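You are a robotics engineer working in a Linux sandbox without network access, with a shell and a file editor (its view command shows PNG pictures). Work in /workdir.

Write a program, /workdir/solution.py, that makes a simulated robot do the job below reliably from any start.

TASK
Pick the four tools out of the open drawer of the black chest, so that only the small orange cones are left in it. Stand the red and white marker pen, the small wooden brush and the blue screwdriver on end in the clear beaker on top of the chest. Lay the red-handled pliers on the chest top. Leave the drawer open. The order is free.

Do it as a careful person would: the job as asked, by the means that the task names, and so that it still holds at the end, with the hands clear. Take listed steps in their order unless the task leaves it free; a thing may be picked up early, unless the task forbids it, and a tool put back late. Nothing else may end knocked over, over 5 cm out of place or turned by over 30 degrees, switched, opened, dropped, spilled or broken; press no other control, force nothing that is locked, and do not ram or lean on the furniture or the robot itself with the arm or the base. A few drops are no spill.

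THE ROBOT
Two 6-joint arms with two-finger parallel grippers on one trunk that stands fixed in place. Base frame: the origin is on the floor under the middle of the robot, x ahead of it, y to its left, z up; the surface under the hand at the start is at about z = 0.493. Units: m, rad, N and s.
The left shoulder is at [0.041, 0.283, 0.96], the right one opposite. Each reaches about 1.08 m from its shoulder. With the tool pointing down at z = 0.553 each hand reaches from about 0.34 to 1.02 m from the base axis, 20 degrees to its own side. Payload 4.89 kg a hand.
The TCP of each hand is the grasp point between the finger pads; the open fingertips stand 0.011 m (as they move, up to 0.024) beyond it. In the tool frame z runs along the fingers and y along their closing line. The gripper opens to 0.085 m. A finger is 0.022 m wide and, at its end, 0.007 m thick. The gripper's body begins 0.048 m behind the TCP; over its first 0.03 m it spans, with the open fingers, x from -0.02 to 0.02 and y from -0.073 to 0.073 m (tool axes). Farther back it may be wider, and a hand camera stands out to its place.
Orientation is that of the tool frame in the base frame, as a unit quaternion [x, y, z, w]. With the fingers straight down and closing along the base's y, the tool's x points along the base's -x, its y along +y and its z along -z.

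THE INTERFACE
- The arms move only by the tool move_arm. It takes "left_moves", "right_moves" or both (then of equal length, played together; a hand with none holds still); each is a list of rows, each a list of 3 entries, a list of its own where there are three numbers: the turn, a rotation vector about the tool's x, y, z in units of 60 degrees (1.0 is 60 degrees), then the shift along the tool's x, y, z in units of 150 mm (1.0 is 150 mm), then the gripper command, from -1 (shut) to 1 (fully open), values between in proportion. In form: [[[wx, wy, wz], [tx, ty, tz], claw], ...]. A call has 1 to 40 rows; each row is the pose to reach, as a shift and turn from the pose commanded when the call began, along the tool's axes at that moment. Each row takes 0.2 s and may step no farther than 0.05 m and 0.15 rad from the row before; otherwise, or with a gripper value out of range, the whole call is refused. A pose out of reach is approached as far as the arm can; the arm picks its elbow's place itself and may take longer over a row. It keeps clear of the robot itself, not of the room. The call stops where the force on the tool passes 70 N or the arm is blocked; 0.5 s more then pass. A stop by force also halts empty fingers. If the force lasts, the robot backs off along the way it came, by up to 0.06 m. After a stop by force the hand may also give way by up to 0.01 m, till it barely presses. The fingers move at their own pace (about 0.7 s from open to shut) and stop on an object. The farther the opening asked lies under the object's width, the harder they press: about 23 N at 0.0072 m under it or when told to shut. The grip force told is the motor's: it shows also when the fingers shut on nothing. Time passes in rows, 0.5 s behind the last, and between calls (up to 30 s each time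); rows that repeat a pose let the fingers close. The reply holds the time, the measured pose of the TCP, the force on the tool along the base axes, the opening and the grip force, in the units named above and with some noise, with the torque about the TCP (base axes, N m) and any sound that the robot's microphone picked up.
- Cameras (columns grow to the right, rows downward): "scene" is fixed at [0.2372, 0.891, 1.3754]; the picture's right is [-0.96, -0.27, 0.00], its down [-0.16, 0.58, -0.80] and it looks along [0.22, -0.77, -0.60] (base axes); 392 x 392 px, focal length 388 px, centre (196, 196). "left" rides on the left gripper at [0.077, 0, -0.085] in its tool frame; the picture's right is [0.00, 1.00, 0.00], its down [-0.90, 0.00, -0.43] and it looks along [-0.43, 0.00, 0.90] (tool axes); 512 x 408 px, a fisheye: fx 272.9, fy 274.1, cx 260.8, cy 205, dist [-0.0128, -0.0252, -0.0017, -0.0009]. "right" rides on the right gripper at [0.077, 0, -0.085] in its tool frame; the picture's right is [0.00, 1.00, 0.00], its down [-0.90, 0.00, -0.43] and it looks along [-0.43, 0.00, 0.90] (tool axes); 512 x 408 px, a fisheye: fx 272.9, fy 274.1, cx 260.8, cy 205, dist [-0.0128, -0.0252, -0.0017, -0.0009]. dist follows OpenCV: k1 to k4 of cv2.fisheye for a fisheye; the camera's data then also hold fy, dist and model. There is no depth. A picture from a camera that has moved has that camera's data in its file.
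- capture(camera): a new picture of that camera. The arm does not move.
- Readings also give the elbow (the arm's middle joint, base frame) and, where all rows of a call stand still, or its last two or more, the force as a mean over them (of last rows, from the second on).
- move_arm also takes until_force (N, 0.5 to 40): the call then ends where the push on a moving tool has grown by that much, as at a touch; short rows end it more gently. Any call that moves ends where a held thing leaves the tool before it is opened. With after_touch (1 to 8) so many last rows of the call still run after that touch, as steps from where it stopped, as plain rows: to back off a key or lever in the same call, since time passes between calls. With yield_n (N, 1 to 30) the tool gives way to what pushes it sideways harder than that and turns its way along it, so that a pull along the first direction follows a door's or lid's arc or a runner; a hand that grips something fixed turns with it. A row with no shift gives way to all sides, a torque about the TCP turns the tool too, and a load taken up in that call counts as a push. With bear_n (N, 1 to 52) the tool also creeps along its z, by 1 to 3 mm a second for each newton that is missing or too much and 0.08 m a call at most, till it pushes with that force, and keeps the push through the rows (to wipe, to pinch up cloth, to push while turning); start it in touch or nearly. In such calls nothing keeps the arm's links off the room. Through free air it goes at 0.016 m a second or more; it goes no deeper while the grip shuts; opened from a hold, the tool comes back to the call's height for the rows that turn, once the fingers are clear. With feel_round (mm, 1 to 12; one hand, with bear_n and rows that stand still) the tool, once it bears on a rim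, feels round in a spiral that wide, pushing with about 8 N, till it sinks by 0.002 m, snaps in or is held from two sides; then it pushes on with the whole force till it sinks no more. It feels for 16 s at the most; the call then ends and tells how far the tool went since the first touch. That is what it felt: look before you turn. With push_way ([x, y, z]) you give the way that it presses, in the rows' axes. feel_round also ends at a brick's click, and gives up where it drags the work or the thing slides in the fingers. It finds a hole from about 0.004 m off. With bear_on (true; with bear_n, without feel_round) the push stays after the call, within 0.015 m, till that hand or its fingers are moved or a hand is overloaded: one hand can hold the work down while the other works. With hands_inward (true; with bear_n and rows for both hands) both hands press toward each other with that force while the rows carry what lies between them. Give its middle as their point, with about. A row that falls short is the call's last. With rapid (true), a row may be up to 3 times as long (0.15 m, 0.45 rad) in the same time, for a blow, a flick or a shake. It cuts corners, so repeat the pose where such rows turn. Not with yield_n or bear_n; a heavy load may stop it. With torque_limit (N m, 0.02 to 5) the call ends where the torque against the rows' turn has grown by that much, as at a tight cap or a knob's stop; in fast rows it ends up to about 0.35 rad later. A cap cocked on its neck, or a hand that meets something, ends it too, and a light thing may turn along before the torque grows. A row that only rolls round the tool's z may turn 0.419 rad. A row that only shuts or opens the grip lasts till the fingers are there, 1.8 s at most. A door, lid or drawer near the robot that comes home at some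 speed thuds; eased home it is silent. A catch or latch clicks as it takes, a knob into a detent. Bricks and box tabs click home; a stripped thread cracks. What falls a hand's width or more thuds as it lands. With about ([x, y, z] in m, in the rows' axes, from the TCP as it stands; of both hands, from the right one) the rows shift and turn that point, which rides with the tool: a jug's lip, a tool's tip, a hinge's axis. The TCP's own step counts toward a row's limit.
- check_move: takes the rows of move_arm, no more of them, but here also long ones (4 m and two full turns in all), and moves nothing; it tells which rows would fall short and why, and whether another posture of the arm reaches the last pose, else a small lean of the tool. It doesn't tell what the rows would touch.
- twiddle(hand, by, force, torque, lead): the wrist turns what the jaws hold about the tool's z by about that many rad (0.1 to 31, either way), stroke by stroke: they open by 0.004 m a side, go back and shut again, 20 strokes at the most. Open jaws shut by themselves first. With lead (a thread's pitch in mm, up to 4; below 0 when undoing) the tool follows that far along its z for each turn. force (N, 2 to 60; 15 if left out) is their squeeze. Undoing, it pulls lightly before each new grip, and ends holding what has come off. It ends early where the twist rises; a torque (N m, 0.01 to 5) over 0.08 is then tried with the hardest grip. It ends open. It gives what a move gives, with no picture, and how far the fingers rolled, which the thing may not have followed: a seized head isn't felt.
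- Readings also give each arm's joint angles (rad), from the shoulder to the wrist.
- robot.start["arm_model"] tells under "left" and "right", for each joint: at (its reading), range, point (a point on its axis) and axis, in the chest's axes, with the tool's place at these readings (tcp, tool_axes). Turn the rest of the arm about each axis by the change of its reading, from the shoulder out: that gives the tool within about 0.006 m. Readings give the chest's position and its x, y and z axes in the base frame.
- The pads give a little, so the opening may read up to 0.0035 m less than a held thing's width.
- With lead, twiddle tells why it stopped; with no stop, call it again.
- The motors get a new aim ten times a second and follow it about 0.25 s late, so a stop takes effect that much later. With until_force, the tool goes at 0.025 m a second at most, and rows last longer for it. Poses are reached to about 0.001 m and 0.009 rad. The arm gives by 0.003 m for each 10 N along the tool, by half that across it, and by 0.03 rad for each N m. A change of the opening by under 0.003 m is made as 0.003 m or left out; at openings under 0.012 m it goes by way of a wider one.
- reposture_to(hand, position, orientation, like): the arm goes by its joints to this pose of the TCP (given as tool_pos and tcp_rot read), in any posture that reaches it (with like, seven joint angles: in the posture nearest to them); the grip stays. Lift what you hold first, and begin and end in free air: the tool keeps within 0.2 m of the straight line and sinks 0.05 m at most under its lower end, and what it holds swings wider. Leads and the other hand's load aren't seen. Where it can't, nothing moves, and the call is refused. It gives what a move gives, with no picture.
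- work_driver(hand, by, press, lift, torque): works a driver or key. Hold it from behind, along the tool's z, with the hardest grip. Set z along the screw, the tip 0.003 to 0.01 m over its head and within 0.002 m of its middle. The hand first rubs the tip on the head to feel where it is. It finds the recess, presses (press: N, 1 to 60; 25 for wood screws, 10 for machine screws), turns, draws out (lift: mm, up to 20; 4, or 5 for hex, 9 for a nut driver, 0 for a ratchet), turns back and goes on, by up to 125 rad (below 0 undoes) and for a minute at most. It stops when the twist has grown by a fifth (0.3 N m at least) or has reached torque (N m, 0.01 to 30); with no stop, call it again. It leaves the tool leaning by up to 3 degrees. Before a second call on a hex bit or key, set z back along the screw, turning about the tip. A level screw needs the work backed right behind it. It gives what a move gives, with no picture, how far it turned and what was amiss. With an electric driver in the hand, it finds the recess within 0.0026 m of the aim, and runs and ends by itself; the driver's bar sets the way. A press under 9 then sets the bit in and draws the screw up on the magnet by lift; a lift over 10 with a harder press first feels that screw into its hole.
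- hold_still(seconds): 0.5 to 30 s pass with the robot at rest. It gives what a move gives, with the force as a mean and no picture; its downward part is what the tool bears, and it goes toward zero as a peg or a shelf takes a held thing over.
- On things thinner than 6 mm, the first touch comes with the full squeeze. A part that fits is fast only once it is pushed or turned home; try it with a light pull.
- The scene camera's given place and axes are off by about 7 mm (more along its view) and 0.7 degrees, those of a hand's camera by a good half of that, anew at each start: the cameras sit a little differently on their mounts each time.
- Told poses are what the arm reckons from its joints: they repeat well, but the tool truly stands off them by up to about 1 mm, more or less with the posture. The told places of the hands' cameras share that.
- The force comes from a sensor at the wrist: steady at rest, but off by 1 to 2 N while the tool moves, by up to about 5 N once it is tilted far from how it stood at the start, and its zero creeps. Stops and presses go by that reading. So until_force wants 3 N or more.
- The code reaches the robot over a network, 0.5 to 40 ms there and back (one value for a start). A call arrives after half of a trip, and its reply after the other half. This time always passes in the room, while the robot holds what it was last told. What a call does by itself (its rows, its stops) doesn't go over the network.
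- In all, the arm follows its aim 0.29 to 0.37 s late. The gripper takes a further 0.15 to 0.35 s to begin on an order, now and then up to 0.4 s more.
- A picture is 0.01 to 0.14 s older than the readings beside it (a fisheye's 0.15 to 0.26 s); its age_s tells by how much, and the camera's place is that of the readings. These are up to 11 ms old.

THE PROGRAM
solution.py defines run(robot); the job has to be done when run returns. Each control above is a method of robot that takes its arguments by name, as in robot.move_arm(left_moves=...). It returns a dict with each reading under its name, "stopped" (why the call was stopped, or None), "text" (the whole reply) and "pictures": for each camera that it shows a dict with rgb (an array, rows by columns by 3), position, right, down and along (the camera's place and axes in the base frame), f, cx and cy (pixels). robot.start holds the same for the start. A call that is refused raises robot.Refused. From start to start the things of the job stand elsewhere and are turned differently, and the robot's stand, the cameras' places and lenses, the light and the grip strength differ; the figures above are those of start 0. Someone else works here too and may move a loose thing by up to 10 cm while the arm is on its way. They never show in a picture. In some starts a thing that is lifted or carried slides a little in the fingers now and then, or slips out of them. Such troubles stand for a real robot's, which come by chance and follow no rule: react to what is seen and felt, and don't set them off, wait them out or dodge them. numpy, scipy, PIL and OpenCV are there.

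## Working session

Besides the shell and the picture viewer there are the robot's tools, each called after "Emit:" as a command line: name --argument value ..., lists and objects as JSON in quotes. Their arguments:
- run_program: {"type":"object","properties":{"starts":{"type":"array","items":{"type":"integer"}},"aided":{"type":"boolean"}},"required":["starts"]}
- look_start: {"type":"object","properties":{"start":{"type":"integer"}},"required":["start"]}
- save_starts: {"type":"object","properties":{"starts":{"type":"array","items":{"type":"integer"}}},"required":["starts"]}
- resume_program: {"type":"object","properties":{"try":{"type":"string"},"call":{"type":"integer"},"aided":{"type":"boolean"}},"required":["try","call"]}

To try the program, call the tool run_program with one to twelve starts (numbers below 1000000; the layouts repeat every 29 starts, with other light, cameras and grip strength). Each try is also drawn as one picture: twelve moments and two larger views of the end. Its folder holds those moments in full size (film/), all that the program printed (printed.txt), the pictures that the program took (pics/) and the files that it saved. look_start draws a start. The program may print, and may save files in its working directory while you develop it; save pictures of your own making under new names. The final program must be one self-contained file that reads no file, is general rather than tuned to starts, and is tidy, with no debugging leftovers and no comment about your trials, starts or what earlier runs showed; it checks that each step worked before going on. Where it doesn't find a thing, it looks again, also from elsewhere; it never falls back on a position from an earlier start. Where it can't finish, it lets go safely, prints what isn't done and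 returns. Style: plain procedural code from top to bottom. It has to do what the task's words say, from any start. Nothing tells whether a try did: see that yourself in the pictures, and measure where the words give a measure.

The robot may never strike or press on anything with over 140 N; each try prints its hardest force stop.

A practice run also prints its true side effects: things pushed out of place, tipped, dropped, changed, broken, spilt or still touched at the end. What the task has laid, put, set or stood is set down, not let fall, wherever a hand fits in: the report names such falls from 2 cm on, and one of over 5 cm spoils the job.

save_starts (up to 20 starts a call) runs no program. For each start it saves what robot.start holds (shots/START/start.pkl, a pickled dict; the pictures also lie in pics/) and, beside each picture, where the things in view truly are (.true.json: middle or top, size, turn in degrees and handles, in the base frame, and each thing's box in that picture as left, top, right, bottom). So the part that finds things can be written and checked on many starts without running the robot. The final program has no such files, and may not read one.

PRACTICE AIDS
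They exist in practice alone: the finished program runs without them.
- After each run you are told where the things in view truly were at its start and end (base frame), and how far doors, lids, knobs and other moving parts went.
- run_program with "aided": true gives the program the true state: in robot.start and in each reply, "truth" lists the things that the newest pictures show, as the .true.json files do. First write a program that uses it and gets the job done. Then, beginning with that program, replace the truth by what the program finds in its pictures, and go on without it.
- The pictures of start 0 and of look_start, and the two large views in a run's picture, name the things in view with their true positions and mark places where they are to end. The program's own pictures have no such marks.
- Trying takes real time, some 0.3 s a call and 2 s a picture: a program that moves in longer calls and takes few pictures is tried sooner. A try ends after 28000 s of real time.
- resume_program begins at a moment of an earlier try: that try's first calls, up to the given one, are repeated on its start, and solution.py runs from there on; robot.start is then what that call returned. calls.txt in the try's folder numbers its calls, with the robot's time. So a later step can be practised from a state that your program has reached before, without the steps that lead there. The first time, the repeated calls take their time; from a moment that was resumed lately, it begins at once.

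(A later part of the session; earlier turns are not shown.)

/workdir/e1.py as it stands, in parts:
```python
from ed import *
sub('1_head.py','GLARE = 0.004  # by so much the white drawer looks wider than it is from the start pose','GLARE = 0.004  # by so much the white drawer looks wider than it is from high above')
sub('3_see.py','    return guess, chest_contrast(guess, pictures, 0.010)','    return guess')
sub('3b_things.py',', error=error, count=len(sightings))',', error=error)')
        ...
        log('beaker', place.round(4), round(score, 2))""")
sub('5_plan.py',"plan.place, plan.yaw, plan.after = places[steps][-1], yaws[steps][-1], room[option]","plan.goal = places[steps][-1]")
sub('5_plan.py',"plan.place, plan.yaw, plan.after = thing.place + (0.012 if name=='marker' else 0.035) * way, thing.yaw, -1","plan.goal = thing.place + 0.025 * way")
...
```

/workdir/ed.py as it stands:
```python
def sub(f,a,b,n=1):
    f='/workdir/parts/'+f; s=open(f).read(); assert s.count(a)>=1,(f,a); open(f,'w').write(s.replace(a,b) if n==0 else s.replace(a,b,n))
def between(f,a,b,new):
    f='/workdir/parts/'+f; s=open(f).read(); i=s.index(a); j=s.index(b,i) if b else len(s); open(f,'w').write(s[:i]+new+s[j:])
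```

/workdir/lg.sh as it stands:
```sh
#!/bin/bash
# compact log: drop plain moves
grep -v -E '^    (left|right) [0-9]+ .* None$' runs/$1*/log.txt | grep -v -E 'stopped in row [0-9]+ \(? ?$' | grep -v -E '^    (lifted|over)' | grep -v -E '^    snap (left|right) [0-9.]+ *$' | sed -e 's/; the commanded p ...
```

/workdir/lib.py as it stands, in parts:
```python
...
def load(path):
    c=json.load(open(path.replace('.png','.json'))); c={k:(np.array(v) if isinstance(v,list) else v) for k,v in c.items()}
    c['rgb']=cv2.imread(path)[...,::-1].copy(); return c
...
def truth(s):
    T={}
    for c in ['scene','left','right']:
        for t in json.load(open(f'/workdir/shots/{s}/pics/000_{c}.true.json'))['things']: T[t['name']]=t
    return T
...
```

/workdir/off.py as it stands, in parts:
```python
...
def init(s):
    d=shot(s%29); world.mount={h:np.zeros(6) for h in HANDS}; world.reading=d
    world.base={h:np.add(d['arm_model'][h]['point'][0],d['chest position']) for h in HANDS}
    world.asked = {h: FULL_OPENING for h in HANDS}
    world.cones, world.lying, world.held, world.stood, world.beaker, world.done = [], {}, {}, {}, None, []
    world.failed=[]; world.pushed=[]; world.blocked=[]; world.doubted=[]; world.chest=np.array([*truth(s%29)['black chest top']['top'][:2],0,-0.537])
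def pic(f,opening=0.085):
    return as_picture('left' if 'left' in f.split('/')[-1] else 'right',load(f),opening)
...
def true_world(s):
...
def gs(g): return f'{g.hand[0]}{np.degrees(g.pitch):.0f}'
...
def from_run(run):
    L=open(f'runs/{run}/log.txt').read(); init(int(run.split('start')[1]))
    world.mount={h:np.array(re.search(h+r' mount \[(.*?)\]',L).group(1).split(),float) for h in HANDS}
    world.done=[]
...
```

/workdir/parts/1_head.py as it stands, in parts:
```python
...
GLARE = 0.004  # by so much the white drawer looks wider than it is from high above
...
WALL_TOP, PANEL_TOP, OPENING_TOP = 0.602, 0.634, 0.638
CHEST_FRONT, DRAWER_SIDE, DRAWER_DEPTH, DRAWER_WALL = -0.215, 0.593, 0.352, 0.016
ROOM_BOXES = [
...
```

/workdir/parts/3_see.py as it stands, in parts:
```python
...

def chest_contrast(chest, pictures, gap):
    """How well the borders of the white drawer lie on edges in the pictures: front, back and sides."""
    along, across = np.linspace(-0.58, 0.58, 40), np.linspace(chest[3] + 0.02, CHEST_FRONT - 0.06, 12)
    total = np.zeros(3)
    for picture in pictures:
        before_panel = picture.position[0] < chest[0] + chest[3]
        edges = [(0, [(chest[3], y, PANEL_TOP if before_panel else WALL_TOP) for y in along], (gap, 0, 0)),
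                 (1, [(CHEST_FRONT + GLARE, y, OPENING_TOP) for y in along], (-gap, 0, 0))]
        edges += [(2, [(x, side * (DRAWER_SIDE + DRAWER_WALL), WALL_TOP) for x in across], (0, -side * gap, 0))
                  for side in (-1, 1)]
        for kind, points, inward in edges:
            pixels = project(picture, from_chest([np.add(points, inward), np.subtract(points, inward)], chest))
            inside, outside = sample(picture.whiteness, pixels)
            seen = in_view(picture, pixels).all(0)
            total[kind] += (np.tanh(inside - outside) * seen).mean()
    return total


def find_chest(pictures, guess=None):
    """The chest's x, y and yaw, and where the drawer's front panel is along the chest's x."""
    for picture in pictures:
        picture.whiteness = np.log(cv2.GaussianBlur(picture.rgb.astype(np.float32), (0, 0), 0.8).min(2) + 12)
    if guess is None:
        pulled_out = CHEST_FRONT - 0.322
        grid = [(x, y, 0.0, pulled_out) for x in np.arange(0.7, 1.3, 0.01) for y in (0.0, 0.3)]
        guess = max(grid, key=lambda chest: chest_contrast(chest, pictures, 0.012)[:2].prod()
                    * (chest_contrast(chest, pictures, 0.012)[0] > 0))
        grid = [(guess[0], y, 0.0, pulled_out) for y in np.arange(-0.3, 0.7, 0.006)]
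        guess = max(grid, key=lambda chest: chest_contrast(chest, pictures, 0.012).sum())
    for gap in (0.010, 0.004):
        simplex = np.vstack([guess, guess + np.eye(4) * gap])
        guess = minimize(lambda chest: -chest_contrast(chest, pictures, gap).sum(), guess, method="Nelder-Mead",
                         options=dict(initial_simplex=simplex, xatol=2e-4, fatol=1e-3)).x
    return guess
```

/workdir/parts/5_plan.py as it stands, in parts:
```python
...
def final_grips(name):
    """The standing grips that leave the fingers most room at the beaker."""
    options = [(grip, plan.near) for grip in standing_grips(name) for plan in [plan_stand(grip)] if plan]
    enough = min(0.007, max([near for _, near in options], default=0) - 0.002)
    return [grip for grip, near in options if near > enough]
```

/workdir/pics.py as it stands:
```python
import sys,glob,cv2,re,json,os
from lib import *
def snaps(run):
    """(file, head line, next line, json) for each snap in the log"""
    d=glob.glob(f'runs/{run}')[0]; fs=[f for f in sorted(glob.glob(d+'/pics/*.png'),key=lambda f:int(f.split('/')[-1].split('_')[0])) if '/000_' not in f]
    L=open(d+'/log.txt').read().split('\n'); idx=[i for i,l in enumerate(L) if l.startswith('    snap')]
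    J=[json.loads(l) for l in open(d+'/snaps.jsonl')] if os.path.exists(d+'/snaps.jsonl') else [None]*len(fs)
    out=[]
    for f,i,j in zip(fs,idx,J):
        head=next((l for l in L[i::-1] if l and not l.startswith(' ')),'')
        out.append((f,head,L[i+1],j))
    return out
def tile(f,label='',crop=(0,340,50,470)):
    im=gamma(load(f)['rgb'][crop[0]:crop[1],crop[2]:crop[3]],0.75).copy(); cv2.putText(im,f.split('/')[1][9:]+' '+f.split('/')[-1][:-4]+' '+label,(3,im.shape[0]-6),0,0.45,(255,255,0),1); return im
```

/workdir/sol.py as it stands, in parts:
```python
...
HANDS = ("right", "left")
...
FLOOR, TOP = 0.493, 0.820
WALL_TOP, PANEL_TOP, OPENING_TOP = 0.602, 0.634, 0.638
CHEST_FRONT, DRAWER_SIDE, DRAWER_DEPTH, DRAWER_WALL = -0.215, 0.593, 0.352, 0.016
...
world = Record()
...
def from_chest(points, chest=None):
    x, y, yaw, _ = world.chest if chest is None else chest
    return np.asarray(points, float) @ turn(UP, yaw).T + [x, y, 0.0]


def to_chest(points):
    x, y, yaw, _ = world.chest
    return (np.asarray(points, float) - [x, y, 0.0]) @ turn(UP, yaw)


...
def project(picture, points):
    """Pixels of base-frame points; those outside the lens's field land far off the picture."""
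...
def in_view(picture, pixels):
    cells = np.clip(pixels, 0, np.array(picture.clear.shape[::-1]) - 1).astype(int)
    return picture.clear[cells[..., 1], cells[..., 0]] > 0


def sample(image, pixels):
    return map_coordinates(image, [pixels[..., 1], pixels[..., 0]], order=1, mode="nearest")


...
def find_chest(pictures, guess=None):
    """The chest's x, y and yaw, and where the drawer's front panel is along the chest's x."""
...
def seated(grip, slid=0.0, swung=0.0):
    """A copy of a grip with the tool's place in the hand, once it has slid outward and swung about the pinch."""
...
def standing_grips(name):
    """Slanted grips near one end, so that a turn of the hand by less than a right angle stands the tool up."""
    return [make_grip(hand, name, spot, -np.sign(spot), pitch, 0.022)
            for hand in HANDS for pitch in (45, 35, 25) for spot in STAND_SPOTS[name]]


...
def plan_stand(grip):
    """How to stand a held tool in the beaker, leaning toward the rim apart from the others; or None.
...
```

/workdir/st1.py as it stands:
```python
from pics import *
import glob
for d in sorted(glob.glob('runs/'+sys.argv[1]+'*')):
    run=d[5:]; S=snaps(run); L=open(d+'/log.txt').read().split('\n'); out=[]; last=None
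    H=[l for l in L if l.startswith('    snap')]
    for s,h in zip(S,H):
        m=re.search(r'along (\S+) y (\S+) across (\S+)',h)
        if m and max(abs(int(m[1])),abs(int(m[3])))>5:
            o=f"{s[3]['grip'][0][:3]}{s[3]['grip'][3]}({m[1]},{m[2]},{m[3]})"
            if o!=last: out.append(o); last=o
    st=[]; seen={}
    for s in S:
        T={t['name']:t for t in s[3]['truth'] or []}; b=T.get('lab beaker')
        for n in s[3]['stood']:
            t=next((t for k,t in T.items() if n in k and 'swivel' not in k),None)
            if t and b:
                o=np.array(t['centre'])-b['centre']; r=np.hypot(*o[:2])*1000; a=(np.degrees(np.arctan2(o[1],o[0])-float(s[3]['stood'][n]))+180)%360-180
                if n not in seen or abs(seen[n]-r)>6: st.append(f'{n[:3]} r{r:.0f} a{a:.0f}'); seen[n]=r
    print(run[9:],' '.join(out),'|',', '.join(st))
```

View /workdir/v/a.png

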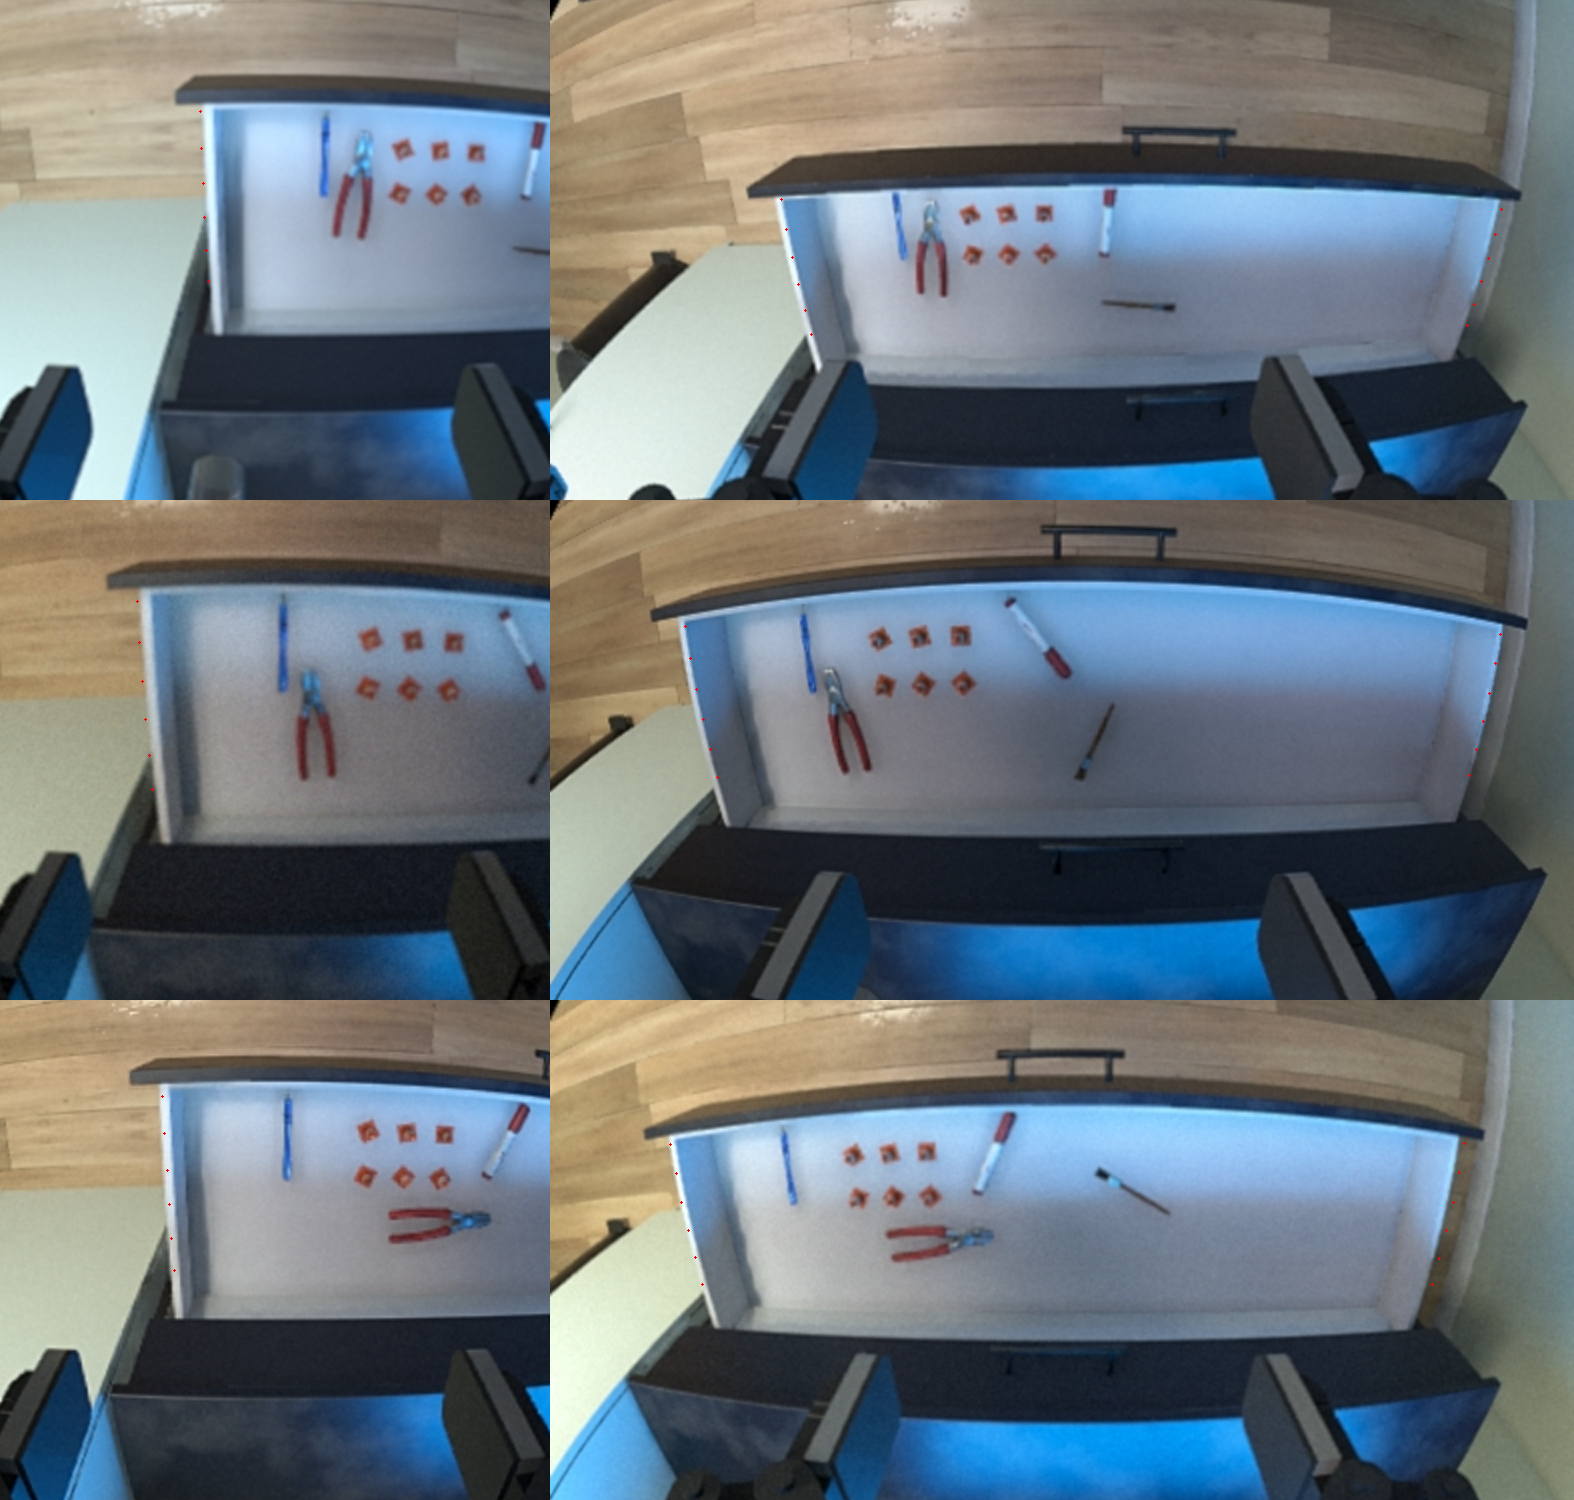

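```bash
cd /workdir && cat > c3.py <<'EOF'
from off import *
import sol,os,pickle
runs={}
for r in sorted(glob.glob('runs/0*_start*')):
    if os.path.exists(r+'/pics/000_left.png'): runs[int(r.split('start')[1])]=r
for d in glob.glob('shots/*'):
    s=int(d.split('/')[1])
    if s not in runs and os.path.exists(d+'/pics/000_left.png'): runs[s]=d
print(len(runs))
def profile(P,chest):
    out=[]
    for y in np.arange(-0.1,0.1001,0.005):
        c=chest+[0,y,0,0]; row=[]
        for gap in (0.012,):
          for kind in range(6):
            tot=0
            side=(-1,1)[kind%2]
            for p in P:
                if kind<2: pts=np.array([(x,side*(DRAWER_SIDE+DRAWER_WALL),WALL_TOP) for x in np.linspace(c[3]+0.02,CHEST_FRONT-0.06,12)]); inw=np.array([0,-side*gap,0])
                elif kind<4: pts=np.array([(c[3]-0.0095,side*0.65,PANEL_TOP)]*4); inw=np.outer([1,2,3,4],[0,side*gap,0])
                else: pts=np.array([(x,side*0.65,TOP) for x in np.linspace(-0.21,0.0,12)]); inw=np.array([0,side*gap,0])
                px=project(p,from_chest([pts+inw,pts-inw],c)); a,b=sample(p.whiteness,px); tot+=(np.tanh(a-b)*in_view(p,px).all(0)).mean()
            row.append(tot)
        out.append(row)
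    return np.array(out)
R={}
for s,r in sorted(runs.items()):
    init(s); P=[pic(f'{r}/pics/000_{h}.png') for h in HANDS]; g=find_chest(P); T=truth(s%29)['black chest top']['top']
    R[s]=(g-[T[0],T[1],0,-0.537],profile(P,np.array([g[0],T[1],0,g[3]])))
pickle.dump((runs,R),open('chest.pkl','wb'))
E=np.array([v[0] for v in R.values()]); print(np.abs(E).max(0),[s for s in R if abs(R[s][0][1])>0.02])
M=np.array([v[1] for v in R.values()]); np.set_printoptions(linewidth=200,suppress=True)
print(M.mean(0).T[:,::2].round(2)); print(M[:,20].std(0).round(2))
EOF
time python3 c3.py
```

```text
80
[0.01815973 0.06101607 0.01144111 0.01167499] [119, 129]
[[ 0.01  0.01  0.01  0.01  0.01 -0.   -0.03 -0.06 -0.01  0.4   0.41 -0.52 -1.09 -0.54  0.07  0.35  0.39  0.24  0.08  0.05  0.18]
 [-0.05 -0.07 -0.07 -0.05 -0.03 -0.02 -0.02  0.    0.15  0.34  0.36  0.18 -0.02 -0.1  -0.11 -0.1  -0.07 -0.04 -0.02 -0.    0.01]
 [-0.04 -0.04 -0.04 -0.04 -0.04 -0.05 -0.03  0.06  0.19  0.31  0.44  0.55  0.57  0.48  0.36  0.24  0.13  0.03  0.02  0.04  0.06]
 [-0.   -0.01  0.01  0.1   0.23  0.38  0.53  0.63  0.68  0.63  0.51  0.37  0.23  0.11  0.04  0.01  0.01  0.01  0.01  0.02  0.02]
 [ 0.06  0.07  0.07  0.08  0.08  0.09  0.12  0.16  0.23  0.36  0.36  0.17 -0.03 -0.05 -0.02 -0.01 -0.02 -0.01  0.01 -0.   -0.03]
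 [ 0.01  0.   -0.01 -0.01  0.    0.02  0.07  0.17  0.29  0.35  0.28  0.16  0.08  0.04  0.02  0.01  0.01  0.01  0.01  0.01  0.01]]
[0.35 0.21 0.23 0.21 0.21 0.19]
real	1m34.153s
user	1m33.351s
sys	0m0.528s
```

```bash
cd /workdir && python3 - <<'EOF'
from ed import *
between('3_see.py','def chest_contrast','def find_chest','''def chest_contrast(chest, pictures, gap):
    """How well the borders of the white drawer and the black chest lie on edges in the pictures: front, back, sides.

    Each edge is given by its points and a step from them toward the brighter side."""
    along, across = np.linspace(-0.58, 0.58, 40), np.linspace(chest[3] + 0.02, CHEST_FRONT - 0.06, 12)
    total = np.zeros(3)
    for picture in pictures:
        before_panel = picture.position[0] < chest[0] + chest[3]
        edges = [(0, [(chest[3], y, PANEL_TOP if before_panel else WALL_TOP) for y in along], (gap, 0, 0)),
                 (1, [(CHEST_FRONT + GLARE, y, OPENING_TOP) for y in along], (-gap, 0, 0))]
        for side in (-1, 1):
            step = np.array([0, side * gap, 0])
            edges += [(2, [(x, side * (DRAWER_SIDE + DRAWER_WALL), WALL_TOP) for x in across], -step),
                      (2, [(x, side * TOP_SIDE, TOP) for x in np.linspace(CHEST_FRONT, 0.0, 12)], step),
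                      (2, [(chest[3] - 0.01, side * PANEL_SIDE, PANEL_TOP)], np.outer([1, 2, 3], step))]
        for kind, points, step in edges:
            pixels = project(picture, from_chest([np.add(points, step), np.subtract(points, step)], chest))
            bright, dark = sample(picture.whiteness, pixels)
            total[kind] += (np.tanh(bright - dark) * in_view(picture, pixels).all(0)).mean()
    return total


''')
sub('1_head.py','CHEST_FRONT, DRAWER_SIDE, DRAWER_DEPTH, DRAWER_WALL = -0.215, 0.593, 0.352, 0.016','CHEST_FRONT, DRAWER_DEPTH, DRAWER_WALL = -0.215, 0.352, 0.016\nDRAWER_SIDE, PANEL_SIDE, TOP_SIDE = 0.593, 0.632, 0.648')
EOF
cat > c4.py <<'EOF'
from off import *
import pickle,re,os
runs,_=pickle.load(open('chest.pkl','rb'))
E=[];F=[];G=[]
np.set_printoptions(linewidth=200,suppress=True,precision=4)
for s,r in sorted(runs.items()):
    init(s); P=[pic(f'{r}/pics/000_{h}.png') for h in HANDS]; t=time.time(); g=find_chest(P); t=time.time()-t; T=truth(s%29)['black chest top']['top']; T=np.array([T[0],T[1],0,-0.537])
    E.append(g-T)
    ys=np.arange(-0.3,0.7,0.006); sc=np.array([chest_contrast([g[0],y,g[2],g[3]],P,0.012).sum() for y in ys]); far=np.abs(ys-T[1])>0.035
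    G.append(sc[~far].max()-sc[far].max())
    try:
        from_run(r.split('/')[1]); P=[pic(f'{r}/pics/000_{h}.png') for h in HANDS]; F.append(find_chest(P,g)-T)
    except Exception as e: pass
for A in (E,F):
    A=np.array(A); A[:,3]+=A[:,0]; print(len(A),'mean',A.mean(0),'sd',A.std(0),'max',np.abs(A).max(0))
print(np.sort(G)[:8],t)
EOF
python3 c4.py
```

```text
80 mean [-0.0022 -0.0023 -0.0012 -0.0002] sd [0.0044 0.0056 0.0047 0.0034] max [0.0179 0.022  0.012  0.0094]
57 mean [-0.0007  0.0003 -0.0013  0.0006] sd [0.0017 0.0029 0.004  0.0012] max [0.0077 0.013  0.0104 0.0037]
[1.2893 1.3589 1.3654 1.3922 1.4075 1.4895 1.5476 1.7075] 1.8846864700317383
```

```bash
cd /workdir && cat > c5.py <<'EOF'
from off import *
import pickle,re,os,sol,inspect
runs,_=pickle.load(open('chest.pkl','rb'))
np.set_printoptions(linewidth=200,suppress=True,precision=4)
old=open('parts_bak4/3_see.py').read(); old=old[old.index('def chest_contrast'):old.index('def find_chest')]
new=inspect.getsource(sol.chest_contrast)
D=[]
for s,r in sorted(runs.items()):
    try: from_run(r.split('/')[1])
    except Exception: continue
    T=truth(s%29)['black chest top']['top']; D.append(([pic(f'{r}/pics/000_{h}.png') for h in HANDS],np.array([T[0],T[1],0,-0.537])))
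for label,src in (('old',old),('new',new),('half',new.replace('return total','return total*[1,1,0.35 if gap<0.005 else 1]'))):
    exec(src,sol.__dict__); A=[]
    for P,T in D:
        g=sol.find_chest(P,T+[0.003,0.004,0.002,-0.002]); pts=[(1,y) for y in (-0.45,0.05)]
        A.append([*(g-T)[1:3]]+[from_chest([g[3],y,0],g)[0]-T[0]-T[3] for y in (-0.45,0.05)]+[from_chest([CHEST_FRONT,y,0],g)[0]-T[0]-CHEST_FRONT for y in (-0.45,0.05)])
    A=np.array(A); print(label,'mean',A.mean(0),'\n    sd',A.std(0),'\n   max',np.abs(A).max(0))
EOF
python3 c5.py
```

```text
old mean [ 0.0019 -0.0001  0.0003  0.0004 -0.0007 -0.0007] 
    sd [0.002  0.0031 0.0013 0.0013 0.0017 0.0018] 
   max [0.0059 0.0104 0.0036 0.0046 0.0037 0.0084]
new mean [ 0.0002 -0.0013  0.0001  0.0007 -0.0012 -0.0006] 
    sd [0.0024 0.004  0.0019 0.0012 0.0021 0.0018] 
   max [0.0056 0.0103 0.0061 0.0042 0.0048 0.0083]
half mean [ 0.0003 -0.0007  0.0002  0.0005 -0.001  -0.0006] 
    sd [0.0023 0.0034 0.0015 0.0012 0.0019 0.0018] 
   max [0.0056 0.0106 0.0041 0.0045 0.0041 0.0084]
```

```bash
cd /workdir && python3 - <<'EOF'
from ed import *
sub('3_see.py','''    """How well the borders of the white drawer and the black chest lie on edges in the pictures: front, back, sides.

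    Each edge is given by its points and a step from them toward the brighter side."""''','''    """How well the white drawer's front, back and sides, and the black chest's ends, lie on edges in the pictures.

    Each edge is given by its points and a step from them toward the brighter side."""''')
sub('3_see.py','total = np.zeros(3)','total = np.zeros(4)')
sub('3_see.py','(2, [(x, side * TOP_SIDE','(3, [(x, side * TOP_SIDE')
sub('3_see.py','(2, [(chest[3] - 0.01','(3, [(chest[3] - 0.01')
sub('3_see.py','''    for gap in (0.010, 0.004):
        simplex = np.vstack([guess, guess + np.eye(4) * gap])
        guess = minimize(lambda chest: -chest_contrast(chest, pictures, gap).sum(), guess, method="Nelder-Mead",
                         options=dict(initial_simplex=simplex, xatol=2e-4, fatol=1e-3)).x''','''    for gap, weights in ((0.010, (1, 1, 1, 0.5)), (0.004, (1, 1, 1, 0))):
        simplex = np.vstack([guess, guess + np.eye(4) * gap])
        guess = minimize(lambda chest: -chest_contrast(chest, pictures, gap) @ weights, guess, method="Nelder-Mead",
                         options=dict(initial_simplex=simplex, xatol=2e-4, fatol=1e-3)).x''')
EOF
python3 c4.py; ./lg.sh 016_start122 130 | grep -v "see " | tail -42
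```

```text
80 mean [-0.0017 -0.0008 -0.0001 -0.0003] sd [0.0045 0.0056 0.0042 0.0033] max [0.018  0.0263 0.0114 0.0081]
57 mean [-0.0007  0.0019 -0.0001  0.0004] sd [0.0017 0.002  0.003  0.0012] max [0.008  0.006  0.0108 0.004 ]
[0.5307 1.2551 1.326  1.3681 1.3713 1.4241 1.5642 1.5861] 1.8394801616668701
TROUBLE the scr cannot be brought to the beaker
  lay 9.9569e-05
pick scr right 45.0 -0.05 1.0 0.0345
  early -0.0001
    snap right 0.0125 inhand along -7 y 1 across -3 tilt 179
  rim [0.9839 0.0716 0.914 ] 0.45 0.25
  seat -2 6
TROUBLE the scr cannot be brought to the beaker
  lay -0.0003
pick scr right 45.0 -0.05 1.0 0.0345
  early -0.0001
    right 8 {} t 1246 [ 0.7835 -0.0524  0.5331] [-1.6 -0.1 -0.6] 0.0 stopped in row 1 (right hand): the held thing left the tool
TROUBLE the scr slipped out of the fingers
pick scr right 45.0 -0.05 1.0 0.0345
  early -0.0003
    right 8 {} t 1286 [ 0.7827 -0.0511  0.533 ] [-1.8  0.  -1. ] 0.0 stopped in row 1 (right hand): the held thing left the tool
TROUBLE the scr slipped out of the fingers
pick scr right 45.0 -0.05 1.0 0.0345
  early -0.0001
    snap right 0.0125 inhand along -8 y 0 across -0 tilt 179
  rim [0.9829 0.0706 0.914 ] 0.48 0.24
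  seat -3 3
TROUBLE the scr cannot be brought to the beaker
  lay -0.0002
pick scr right 45.0 -0.05 1.0 0.0345
  early -0.0002
    snap right 0.0125 inhand along -8 y 1 across -1 tilt 179
  rim [0.9829 0.0716 0.914 ] 0.49 0.25
  seat -2 3
TROUBLE the scr cannot be brought to the beaker
  lay -0.0008
pick scr right 45.0 -0.05 1.0 0.0345
  early -0.0002
    snap right 0.0125 inhand along -6 y 1 across 1 tilt 177
  rim [0.9829 0.0706 0.914 ] 0.45 0.25
  seat -1 1
  plan [ 28. 208. 180.] 0.0114
    snap right 0.0125 inhand along -6 y 0 across 1 tilt 178
  rim [0.9829 0.0706 0.914 ] 0.46 0.15
  stand -4.3188e-05
  rim [0.9829 0.0706 0.914 ] 0.39 0.08
  standing scr 0.5 [('mar', True, np.float64(0.36)), ('bru', True, np.float64(0.3))]
```

```bash
cd /workdir && cat > c6.py <<'EOF'
from off import *
import sol,json
run='016_start122'; from_run(run); S=snaps(f'{run}'); j=S[-2][3]
world.chest=np.array(j['chest']); world.beaker=np.array(j['beaker']); world.stood={k:float(v) for k,v in j['stood'].items()}; print(world.stood,world.base)
orig=sol.clearance
def spy(hand,places,frames,*a,**k):
    r=orig(hand,places,frames,*a,**k); R=r.reshape(9,12,3); print('   ',R.min(2).max(1).round(3),R.max((0,1)).round(3)); return r
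sol.clearance=spy
for g in standing_grips('screwdriver'):
    for seat in ((0,0),(-0.005,0.1)):
        print(gs(g),seat); p=plan_stand(seated(g,*seat)); print('      ->',p and (np.degrees([p.bearing,p.side]).round(),round(p.near,4)))
EOF
python3 c6.py
```

```text
{'marker': 1.534875019150408, 'brush': 5.984621713759549} {'right': array([ 0.0599, -0.42  ,  0.9599]), 'left': array([0.0599, 0.42  , 0.9599])}
r45 (0, 0)
    [ 0.1    0.096  0.103 -1.    -1.    -1.    -1.    -1.    -1.   ] [0.103 0.103 0.108]
      -> (array([ 28., 208.]), np.float64(0.0122))
r45 (-0.005, 0.1)
    [-1. -1. -1. -1. -1. -1. -1. -1. -1.] [-1.     0.103  0.104]
      -> None
r35 (0, 0)
    [ 0.094  0.093  0.095  0.085  0.087 -1.    -1.    -1.    -1.   ] [0.101 0.101 0.095]
      -> (array([ 28., 208.]), np.float64(0.0115))
r35 (-0.005, 0.1)
    [ 0.099  0.096  0.099 -1.    -1.    -1.    -1.    -1.    -1.   ] [0.103 0.103 0.102]
      -> (array([ 13., 223.]), np.float64(0.008))
r25 (0, 0)
    [ 0.076  0.077  0.075  0.073  0.075 -1.    -1.    -1.    -1.   ] [0.1   0.1   0.077]
      -> (array([ 28., 208.]), np.float64(0.0121))
r25 (-0.005, 0.1)
    [ 0.084  0.084  0.084  0.08   0.083 -1.    -1.    -1.    -1.   ] [0.1   0.1   0.084]
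      -> (array([ 28., 208.]), np.float64(0.0076))
l45 (0, 0)
    [ 0.101  0.104  0.098  0.098  0.095  0.094  0.074 -1.    -1.   ] [0.105 0.105 0.108]
      -> (array([-21., 219.]), np.float64(0.0129))
l45 (-0.005, 0.1)
    [ 0.101  0.104  0.098  0.103  0.092 -1.    -1.    -1.    -1.   ] [0.105 0.105 0.104]
      -> (array([-21., 219.]), np.float64(0.0095))
l35 (0, 0)
    [ 0.094  0.095  0.094  0.087  0.093  0.077  0.078 -1.    -1.   ] [0.102 0.102 0.095]
      -> (array([-21., 219.]), np.float64(0.0121))
l35 (-0.005, 0.1)
    [ 0.099  0.099  0.098  0.093  0.095  0.087  0.076 -1.    -1.   ] [0.104 0.104 0.102]
      -> (array([-21., 219.]), np.float64(0.0084))
l25 (0, 0)
    [ 0.076  0.075  0.077  0.075  0.077  0.058  0.075 -1.     0.057] [0.101 0.101 0.077]
      -> (array([-21., 219.]), np.float64(0.012))
l25 (-0.005, 0.1)
    [ 0.084  0.084  0.084  0.083  0.084  0.069  0.079 -1.    -1.   ] [0.101 0.101 0.084]
      -> (array([-21., 219.]), np.float64(0.0079))
```

```bash
cd /workdir && python3 - <<'EOF'
from ed import *
sub('5_plan.py','''    """The standing grips that leave the fingers most room at the beaker."""
    options = [(grip, plan.near) for grip in standing_grips(name) for plan in [plan_stand(grip)] if plan]
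''','''    """The standing grips that leave the fingers most room at the beaker, and reach it even if the rod swings."""
    options = [(grip, plan.near) for grip in standing_grips(name) for plan in [plan_stand(grip)] if plan]
    options = [(grip, near) for grip, near in options if plan_stand(seated(grip, 0.0, 0.2))] or options
''')
EOF
cat > c7.py <<'EOF'
from off import *
for s in range(29):
    true_world(s); out=[]
    for n in ('marker','brush','screwdriver'):
        allo=[gs(g) for g in standing_grips(n) if plan_stand(g)]
        F=final_grips(n); out.append(' '.join(gs(g) for g in F)+f' ({len(allo)})')
        world.stood[n]=plan_stand(F[0]).side
    print(s,to_chest(world.beaker)[:2].round(2),' | '.join(out))
EOF
time python3 c7.py
```

```text
0 [-0.04 -0.59] r45 r35 r25 (4) | r45 r35 r25 l25 (5) | l25 (5)
1 [-0.01 -0.36] r25 (3) | r35 r25 (3) | r35 r25 (3)
2 [ 0.   -0.48] r25 (2) | r35 r25 (3) | r35 r25 (3)
3 [-0.12 -0.59] r45 r35 r25 (3) | r45 r35 r25 (3) | r45 r35 r25 (3)
4 [-0.13 -0.38] r45 r35 r25 l35 l25 (6) | r45 r35 r25 l35 l25 (6) | r45 r35 r25 l35 l25 (6)
5 [-0.07 -0.16] r35 r25 l35 l25 (6) | r35 r25 l45 l35 l25 (6) | r35 r25 l45 l35 l25 (6)
6 [-0.07 -0.19] r25 l45 l35 l25 (5) | r35 r25 l45 l35 l25 (6) | r35 r25 l45 l35 l25 (6)
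7 [-0.07 -0.21] r35 r25 l45 l35 l25 (6) | r35 r25 l45 l35 l25 (6) | r35 r25 l45 l35 l25 (6)
8 [-0.17 -0.5 ] r45 r35 r25 (3) | r45 r35 r25 (4) | r45 r35 r25 (4)
9 [-0.14 -0.44] r45 r35 r25 l25 (5) | r45 r35 r25 l25 (6) | r45 r35 r25 l25 (6)
10 [-0.04 -0.4 ] r45 r35 r25 (3) | r45 r35 r25 (3) | r45 r35 r25 (3)
11 [-0.14 -0.15] r35 r25 l45 l35 l25 (6) | r45 r35 r25 l45 l35 l25 (6) | r45 r35 r25 l45 l35 l25 (6)
12 [ 0.06 -0.36] r45 r35 r25 l35 l25 (6) | r45 r35 r25 l45 l35 l25 (6) | r45 r35 r25 l45 l35 l25 (6)
13 [-0.08 -0.31] r45 r35 r25 l35 l25 (6) | r45 r35 r25 l35 l25 (6) | r45 r35 r25 l35 l25 (6)
14 [-0.07 -0.56] r45 r35 r25 (3) | r45 r35 r25 (3) | r45 r35 r25 (3)
15 [-0.06 -0.29] r35 r25 l25 (6) | r35 r25 l35 l25 (6) | r35 r25 l35 l25 (6)
16 [-0.11 -0.37] r45 r35 r25 l35 l25 (6) | r45 r35 r25 l45 l35 l25 (6) | r45 r35 r25 l45 l35 l25 (6)
17 [ 0.   -0.27] r45 r35 r25 l45 l35 l25 (6) | r45 r35 r25 l45 l35 l25 (6) | r45 r35 r25 l45 l35 l25 (6)
18 [ 0.03 -0.45] r45 r35 r25 (3) | r45 r35 r25 (4) | r45 r35 r25 (4)
19 [-0.06 -0.56] r45 r35 r25 (3) | r45 r35 r25 (3) | r45 r35 r25 (3)
20 [-0.16 -0.5 ] r45 r35 r25 (5) | r45 r35 r25 l25 (5) | r45 r35 r25 l25 (5)
21 [-0.1  -0.42] r45 r35 r25 l25 (5) | r45 r35 r25 l35 l25 (6) | r45 r35 r25 l35 l25 (6)
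22 [-0.05 -0.54] r45 r35 r25 (3) | r45 r35 r25 (3) | r45 r35 r25 (3)
23 [-0.14 -0.55] r45 r35 r25 (3) | r45 r35 r25 (3) | r45 r35 r25 (3)
24 [-0.17 -0.54] r45 r35 r25 (3) | r45 r35 r25 (4) | r45 r35 r25 (4)
25 [-0.17 -0.55] r45 r35 r25 (3) | r45 r35 r25 (4) | r45 r35 r25 (4)
26 [-0.   -0.45] r45 r35 r25 (3) | r45 r35 r25 (3) | r45 r35 r25 (3)
27 [ 0.01 -0.25] r25 l25 (4) | r35 r25 l35 l25 (6) | r35 r25 l35 l25 (6)
28 [-0.15 -0.5 ] r45 r35 r25 l25 (6) | r45 r35 r25 l35 l25 (6) | r45 r35 r25 l35 l25 (6)
real	5m2.488s
user	4m47.157s
sys	0m15.352s
```

```bash
cd /workdir && for s in 118 124 126 132; do echo "== $s"; grep -B12 -A6 "TROUBLE the fingers" runs/016_start$s/log.txt | grep -v -E '^    snap (left|right) [0-9.]+ *$' | sed -e 's/screwdriver/scr/g' | cut -c1-170; done; python3 st1.py 016
```

```text
== 118
[ 1.05445989  0.25530858 -0.00340853 -0.5359321 ]
    see pliers:0.93/1.00/0.96/0.01@[0.7519 0.0628],96 scr:0.92/1.00/0.94/0.00@[ 0.6146 -0.1836],180 brush:0.91/1.00/0.70/0.00@[0.6759 0.3661],239 marker:0.89/1.00/0.87/0.
    see brush:0.94/1.00/1.00/0.00@[0.6733 0.3642],239 pliers:0.87/1.00/0.82/0.01@[0.7502 0.0617],96 0 6
pick pliers left 45.0 0.005 -1 0.05903234110436235
    left 4 {} t 108 [ 0.6997 -0.0045  0.609 ] [ 0.1 -1.1  1. ] 0.0592 None
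    left 24 {} t 114 [0.7463 0.1177 0.5893] [ 1.5 -0.7 -0.7] 0.0592 None
    see pliers:0.93/1.00/0.96/0.01@[0.7518 0.0602],96 0 6
    left 1 {} t 119 [0.7463 0.1157 0.5894] [ 2.   0.1 -1. ] 0.0592 None
    left 21 {'until_force': 4} t 123 [0.7501 0.0772 0.5271] [ 2.3 -0.8 -0.6] 0.0595 stopped in row 21 
  early 0.012649322689576303
    left 17 {'until_force': 8} t 127 [0.7455 0.1194 0.5996] [ 1.5 -0.2 -1.4] 0.0592 None
TROUBLE the fingers did not meet the surface beside the pliers
    left 29 {} t 134 [0.7862 0.06   0.7964] [-0.8 -0.6  0.1] 0.0592 None
    left 4 {} t 136 [0.786  0.0601 0.7962] [-0.7 -0.9  0.3] 0.0852 None
    see brush:0.93/1.00/0.78/0.00@[0.675  0.3645],239 scr:0.90/0.99/0.83/0.00@[ 0.6148 -0.1826],179 pliers:0.87/1.00/0.97/0.23@[0.7872 0.1149],130 4 6
pick pliers left 30.0 0.005 -1 0.08318007680409938
    left 34 {} t 151 [0.7612 0.1449 0.5993] [ 0.  -1.   0.3] 0.0852 None
== 124
    right 4 {} t 115 [ 0.4625 -0.4814  1.1619] [0.6 0.2 0. ] 0.0692 None
    right 38 {} t 123 [0.7637 0.0316 0.5991] [0.5 1.2 0.3] 0.0692 None
    see pliers:0.95/1.00/1.00/0.01@[0.7812 0.069 ],245 brush:0.87/1.00/0.59/0.00@[0.6069 0.2853],153 marker:0.78/1.00/0.65/0.00@[0.5418 0.1177],270 0 6
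    right 1 {} t 128 [0.764  0.0311 0.6001] [ 0.4  1.5 -0.2] 0.0692 None
    right 22 {'until_force': 4} t 133 [0.7764 0.0599 0.5179] [ 1.   1.1 -0.2] 0.0692 None
    right 13 {'until_force': 3} t 136 [0.7773 0.0591 0.513 ] [0.3 1.5 1. ] 0.0692 stopped in row 10 
  early 1.768555002212846e-05
    right 2 {} t 137 [0.7771 0.0589 0.5181] [ 0.4  1.6 -0.6] 0.0692 None
    right 4 {} t 139 [0.7765 0.0589 0.5195] [0.4 0.6 3. ] 0.0 None
    right 4 {} t 141 [0.7765 0.0596 0.518 ] [0.7 1.1 0. ] 0.0692 None
    right 18 {'until_force': 8} t 146 [0.7641 0.0316 0.5997] [ 0.8  1.2 -0.4] 0.0692 None
TROUBLE the fingers missed the pliers
    right 30 {} t 152 [0.7622 0.0688 0.7975] [0.5 0.4 0.3] 0.0692 None
    right 4 {} t 154 [0.7622 0.0689 0.7976] [ 0.8  0.3 -0.1] 0.0852 None
    see pliers:0.91/1.00/0.95/0.23@[0.7713 0.1326],210 scr:0.76/0.98/0.77/0.00@[ 0.6176 -0.2315],178 1 6
pick pliers right -15.0 0.005 1 0.0837729741242606
    right 11 {} t 166 [0.7501 0.1195 0.6052] [0.6 0.2 0.1] 0.0852 None
== 126
    right 32 {} t 334 [0.6254 0.2604 0.6901] [ 0.4 -0.2  0.7] 0.0296 None
    right 4 {} t 335 [0.614  0.273  0.6088] [-0.4 -0.7  0.9] 0.0296 None
    see brush:0.97/1.00/0.94/0.00@[0.6181 0.2732],178 0 6
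    right 1 {} t 339 [0.6131 0.2735 0.6075] [ 0.  -0.4  0.5] 0.0296 None
    right 22 {'until_force': 4} t 344 [0.6132 0.2728 0.5219] [ 0.  -0.4  1. ] 0.0296 None
    right 13 {'until_force': 3} t 346 [0.6131 0.273  0.5173] [ 0.2 -0.6  1.2] 0.0296 stopped in row 9 (
  early 0.0005166617747776048
    right 1 {} t 347 [0.6136 0.2737 0.5182] [ 0.2 -0.1  0.5] 0.0296 None
    right 4 {} t 349 [0.6137 0.2737 0.5183] [ 0.1 -0.5  0.4] 0.0 None
    right 4 {} t 352 [0.6137 0.2737 0.5183] [-0.1 -0.6  0.5] 0.03 None
    right 18 {'until_force': 8} t 356 [0.6134 0.2736 0.6086] [ 0.3 -0.7  0.3] 0.03 None
TROUBLE the fingers missed the brush
    right 29 {} t 363 [ 0.4711 -0.4105  1.1102] [0. 0. 1.] 0.03 None
    right 3 {} t 364 [ 0.4595 -0.483   1.1593] [-0.1 -0.5  0.8] 0.03 None
    left 19 {} t 369 [0.6656 0.2735 0.6763] [0.5 0.3 0.6] 0.0409 None
    left 4 {} t 371 [0.6657 0.2735 0.6763] [0.4 0.  0.5] 0.0851 None
    see brush:0.93/1.00/0.93/0.00@[0.6723 0.3374],176 3 6
== 132
    right 39 {} t 435 [0.6792 0.1663 0.6877] [ 0.1 -0.1  0.7] 0.0374 None
    right 6 {} t 436 [0.7567 0.1733 0.5914] [-0.5 -0.1  0.6] 0.0374 None
    see brush:0.97/1.00/0.89/0.00@[0.8153 0.2607],236 0 6
    right 1 {} t 440 [0.756  0.1722 0.5913] [ 0.1 -0.1  0.7] 0.0374 None
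    right 21 {'until_force': 4} t 445 [0.7802 0.2085 0.5218] [-0.4 -0.2  1.3] 0.0374 None
    right 13 {'until_force': 3} t 447 [0.78   0.2081 0.5172] [ 0.2 -0.4  1. ] 0.0374 stopped in row 9 (
  early 3.8846747003051796e-05
    right 1 {} t 448 [0.7792 0.2083 0.5184] [ 0.3 -0.4  0.9] 0.0374 None
    right 4 {} t 450 [0.7794 0.2083 0.5185] [0.4 0.  0.5] 0.0 None
    right 4 {} t 452 [0.7794 0.2083 0.5185] [ 0.  -0.1  0.4] 0.0359 None
    right 17 {'until_force': 8} t 456 [0.7553 0.1731 0.5913] [0.3 0.1 0.5] 0.0359 None
TROUBLE the fingers missed the brush
    right 40 {} t 464 [ 0.4935 -0.4094  1.0971] [ 0.3  0.5 -0.3] 0.0359 None
    right 5 {} t 466 [ 0.4603 -0.4836  1.1602] [ 0.   0.8 -0.6] 0.0359 None
    left 18 {} t 470 [0.743  0.2606 0.7883] [0.9 1.7 0.5] 0.0698 None
    left 4 {} t 472 [0.743  0.2607 0.7882] [1.  1.8 0.1] 0.085 None
    see brush:0.87/1.00/0.86/0.00@[0.8252 0.3584],236 1 6
117 scr45(-7,0,1) scr45(-7,1,1) | mar r22 a-9, bru r21 a2, bru r13 a96, scr r8 a102
118  | mar r22 a3, bru r23 a-18, scr r10 a102
119  | 
120 mar45(-6,1,-1) scr45(-6,1,1) scr45(-7,0,1) | mar r19 a8, bru r23 a-11, scr r9 a84
122 scr45(-10,0,-3) scr45(-11,0,-4) scr45(-12,0,-4) scr45(-10,0,-3) scr45(-8,0,-2) scr45(-8,1,-0) scr45(-7,1,-3) scr45(-8,0,-0) scr45(-8,1,-1) scr45(-6,1,1) scr45(-6,0,1) | mar r20 a2, bru r25 a5, scr r7 a160
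124 scr45(-6,-0,1) | mar r19 a-10, bru r23 a-8, scr r25 a10
126 scr45(-6,-0,1) | mar r20 a-1, bru r21 a-9, scr r24 a-6
129 scr45(-6,-0,1) | mar r17 a-2, bru r23 a-13, bru r13 a76, scr r10 a121
132  | mar r21 a-6, bru r21 a-8, scr r24 a-2
134  | mar r21 a1, bru r24 a6, scr r25 a-3
135 scr45(-6,-1,-1) | mar r18 a5, bru r22 a-17, scr r9 a160
136 scr45(-7,1,-0) scr45(-6,0,-0) | mar r17 a5, bru r22 a-10, scr r6 a149
```

```bash
cd /workdir && python3 - <<'EOF'
import json,glob
for r in sorted(glob.glob('runs/01[56]_*')):
    L=[json.loads(l) for l in open(r+'/snaps.jsonl')]
    last={}
    for j in L:
        for t in j['truth'] or []:
            if t['name'].split()[-1] in('pen','brush','screwdriver'): last[t['name'].split()[-1][:3]]=(t['tilt'],t['centre'][2])
    print(r[5:],last)
print(L[-1]['truth'])
EOF
```

```text
015_start102 {'scr': (149, 0.889), 'bru': (81, 0.888), 'pen': (84, 0.891)}
015_start104 {'scr': (175, 0.897), 'bru': (90, 0.889), 'pen': (90, 0.891)}
015_start110 {'scr': (177, 0.898), 'bru': (81, 0.889), 'pen': (83, 0.891)}
015_start112 {'scr': (176, 0.897), 'bru': (101, 0.889), 'pen': (83, 0.891)}
015_start14 {'scr': (148, 0.887), 'bru': (91, 0.889), 'pen': (103, 0.891)}
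015_start26 {'scr': (148, 0.887), 'bru': (73, 0.887), 'pen': (84, 0.891)}
015_start87 {'scr': (177, 0.897), 'bru': (99, 0.889), 'pen': (80, 0.891)}
015_start92 {'scr': (149, 0.888), 'bru': (103, 0.888), 'pen': (77, 0.891)}
015_start94 {'scr': (148, 0.888), 'bru': (90, 0.889), 'pen': (77, 0.891)}
015_start96 {'scr': (149, 0.887), 'bru': (90, 0.89), 'pen': (79, 0.892)}
015_start98 {'scr': (177, 0.898), 'bru': (90, 0.89), 'pen': (82, 0.891)}
015_start99 {'scr': (148, 0.888), 'bru': (84, 0.885), 'pen': (86, 0.891)}
016_start117 {'scr': (149, 0.888), 'bru': (77, 0.886), 'pen': (94, 0.891)}
016_start118 {'scr': (149, 0.887), 'bru': (99, 0.889), 'pen': (103, 0.891)}
016_start119 {'scr': (90, 0.5), 'bru': (0, 0.498), 'pen': (0, 0.502)}
016_start120 {'scr': (148, 0.887), 'bru': (85, 0.888), 'pen': (78, 0.891)}
016_start122 {'scr': (149, 0.887), 'bru': (82, 0.887), 'pen': (79, 0.892)}
016_start124 {'scr': (172, 0.897), 'bru': (90, 0.889), 'pen': (103, 0.891)}
016_start126 {'scr': (176, 0.897), 'bru': (91, 0.889), 'pen': (83, 0.891)}
016_start129 {'scr': (149, 0.887), 'bru': (94, 0.886), 'pen': (83, 0.891)}
016_start132 {'scr': (176, 0.897), 'bru': (92, 0.889), 'pen': (83, 0.891)}
016_start134 {'scr': (176, 0.897), 'bru': (90, 0.89), 'pen': (83, 0.891)}
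016_start135 {'scr': (148, 0.887), 'bru': (90, 0.889), 'pen': (88, 0.892)}
016_start136 {'scr': (149, 0.887), 'bru': (75, 0.888), 'pen': (85, 0.892)}
[{'name': 'precision screwdriver', 'centre': [0.905, -0.246, 0.887], 'size': [0.012, 0.012, 0.113], 'yaw': -84.0, 'tilt': 149, 'foot_top_z': [0.835, 0.94]}, {'name': 'lab beaker', 'centre': [0.899, -0.244, 0.867], 'size': [0.075, 0.071, 0.095], 'yaw': -155.0, 'tilt': 0, 'foot_top_z': [0.82, 0.915]}, {'name': 'dusting brush', 'centre': [0.917, -0.238, 0.888], 'size': [0.13, 0.014, 0.008], 'yaw': 60.0, 'tilt': 75, 'foot_top_z': [0.823, 0.952]}, {'name': 'marker pen', 'centre': [0.904, -0.226, 0.892], 'size': [0.135, 0.02, 0.018], 'yaw': -113.0, 'tilt': 85, 'foot_top_z': [0.823, 0.96]}, {'name': 'pliers', 'centre': [0.906, -0.002, 0.828], 'size': [0.173, 0.04, 0.016], 'yaw': -105.0, 'tilt': 1, 'foot_top_z': [0.818, 0.837], 'handles': [[0.924, 0.035, 0.827]]}, {'name': 'black chest top', 'top': [1.055, 0.255, 0.82], 'size': [1.288, 0.438], 'yaw': -90.0}, {'name': 'screwdriver swivel top', 'centre': [0.936, -0.252, 0.94], 'moves': 'turns', 'axis': [-0.51, 0.1, -0.86], 'pivot': [0.938, -0.253, 0.943], 'now': 3.5, 'shut_open': [0.0, 360.0]}]
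```

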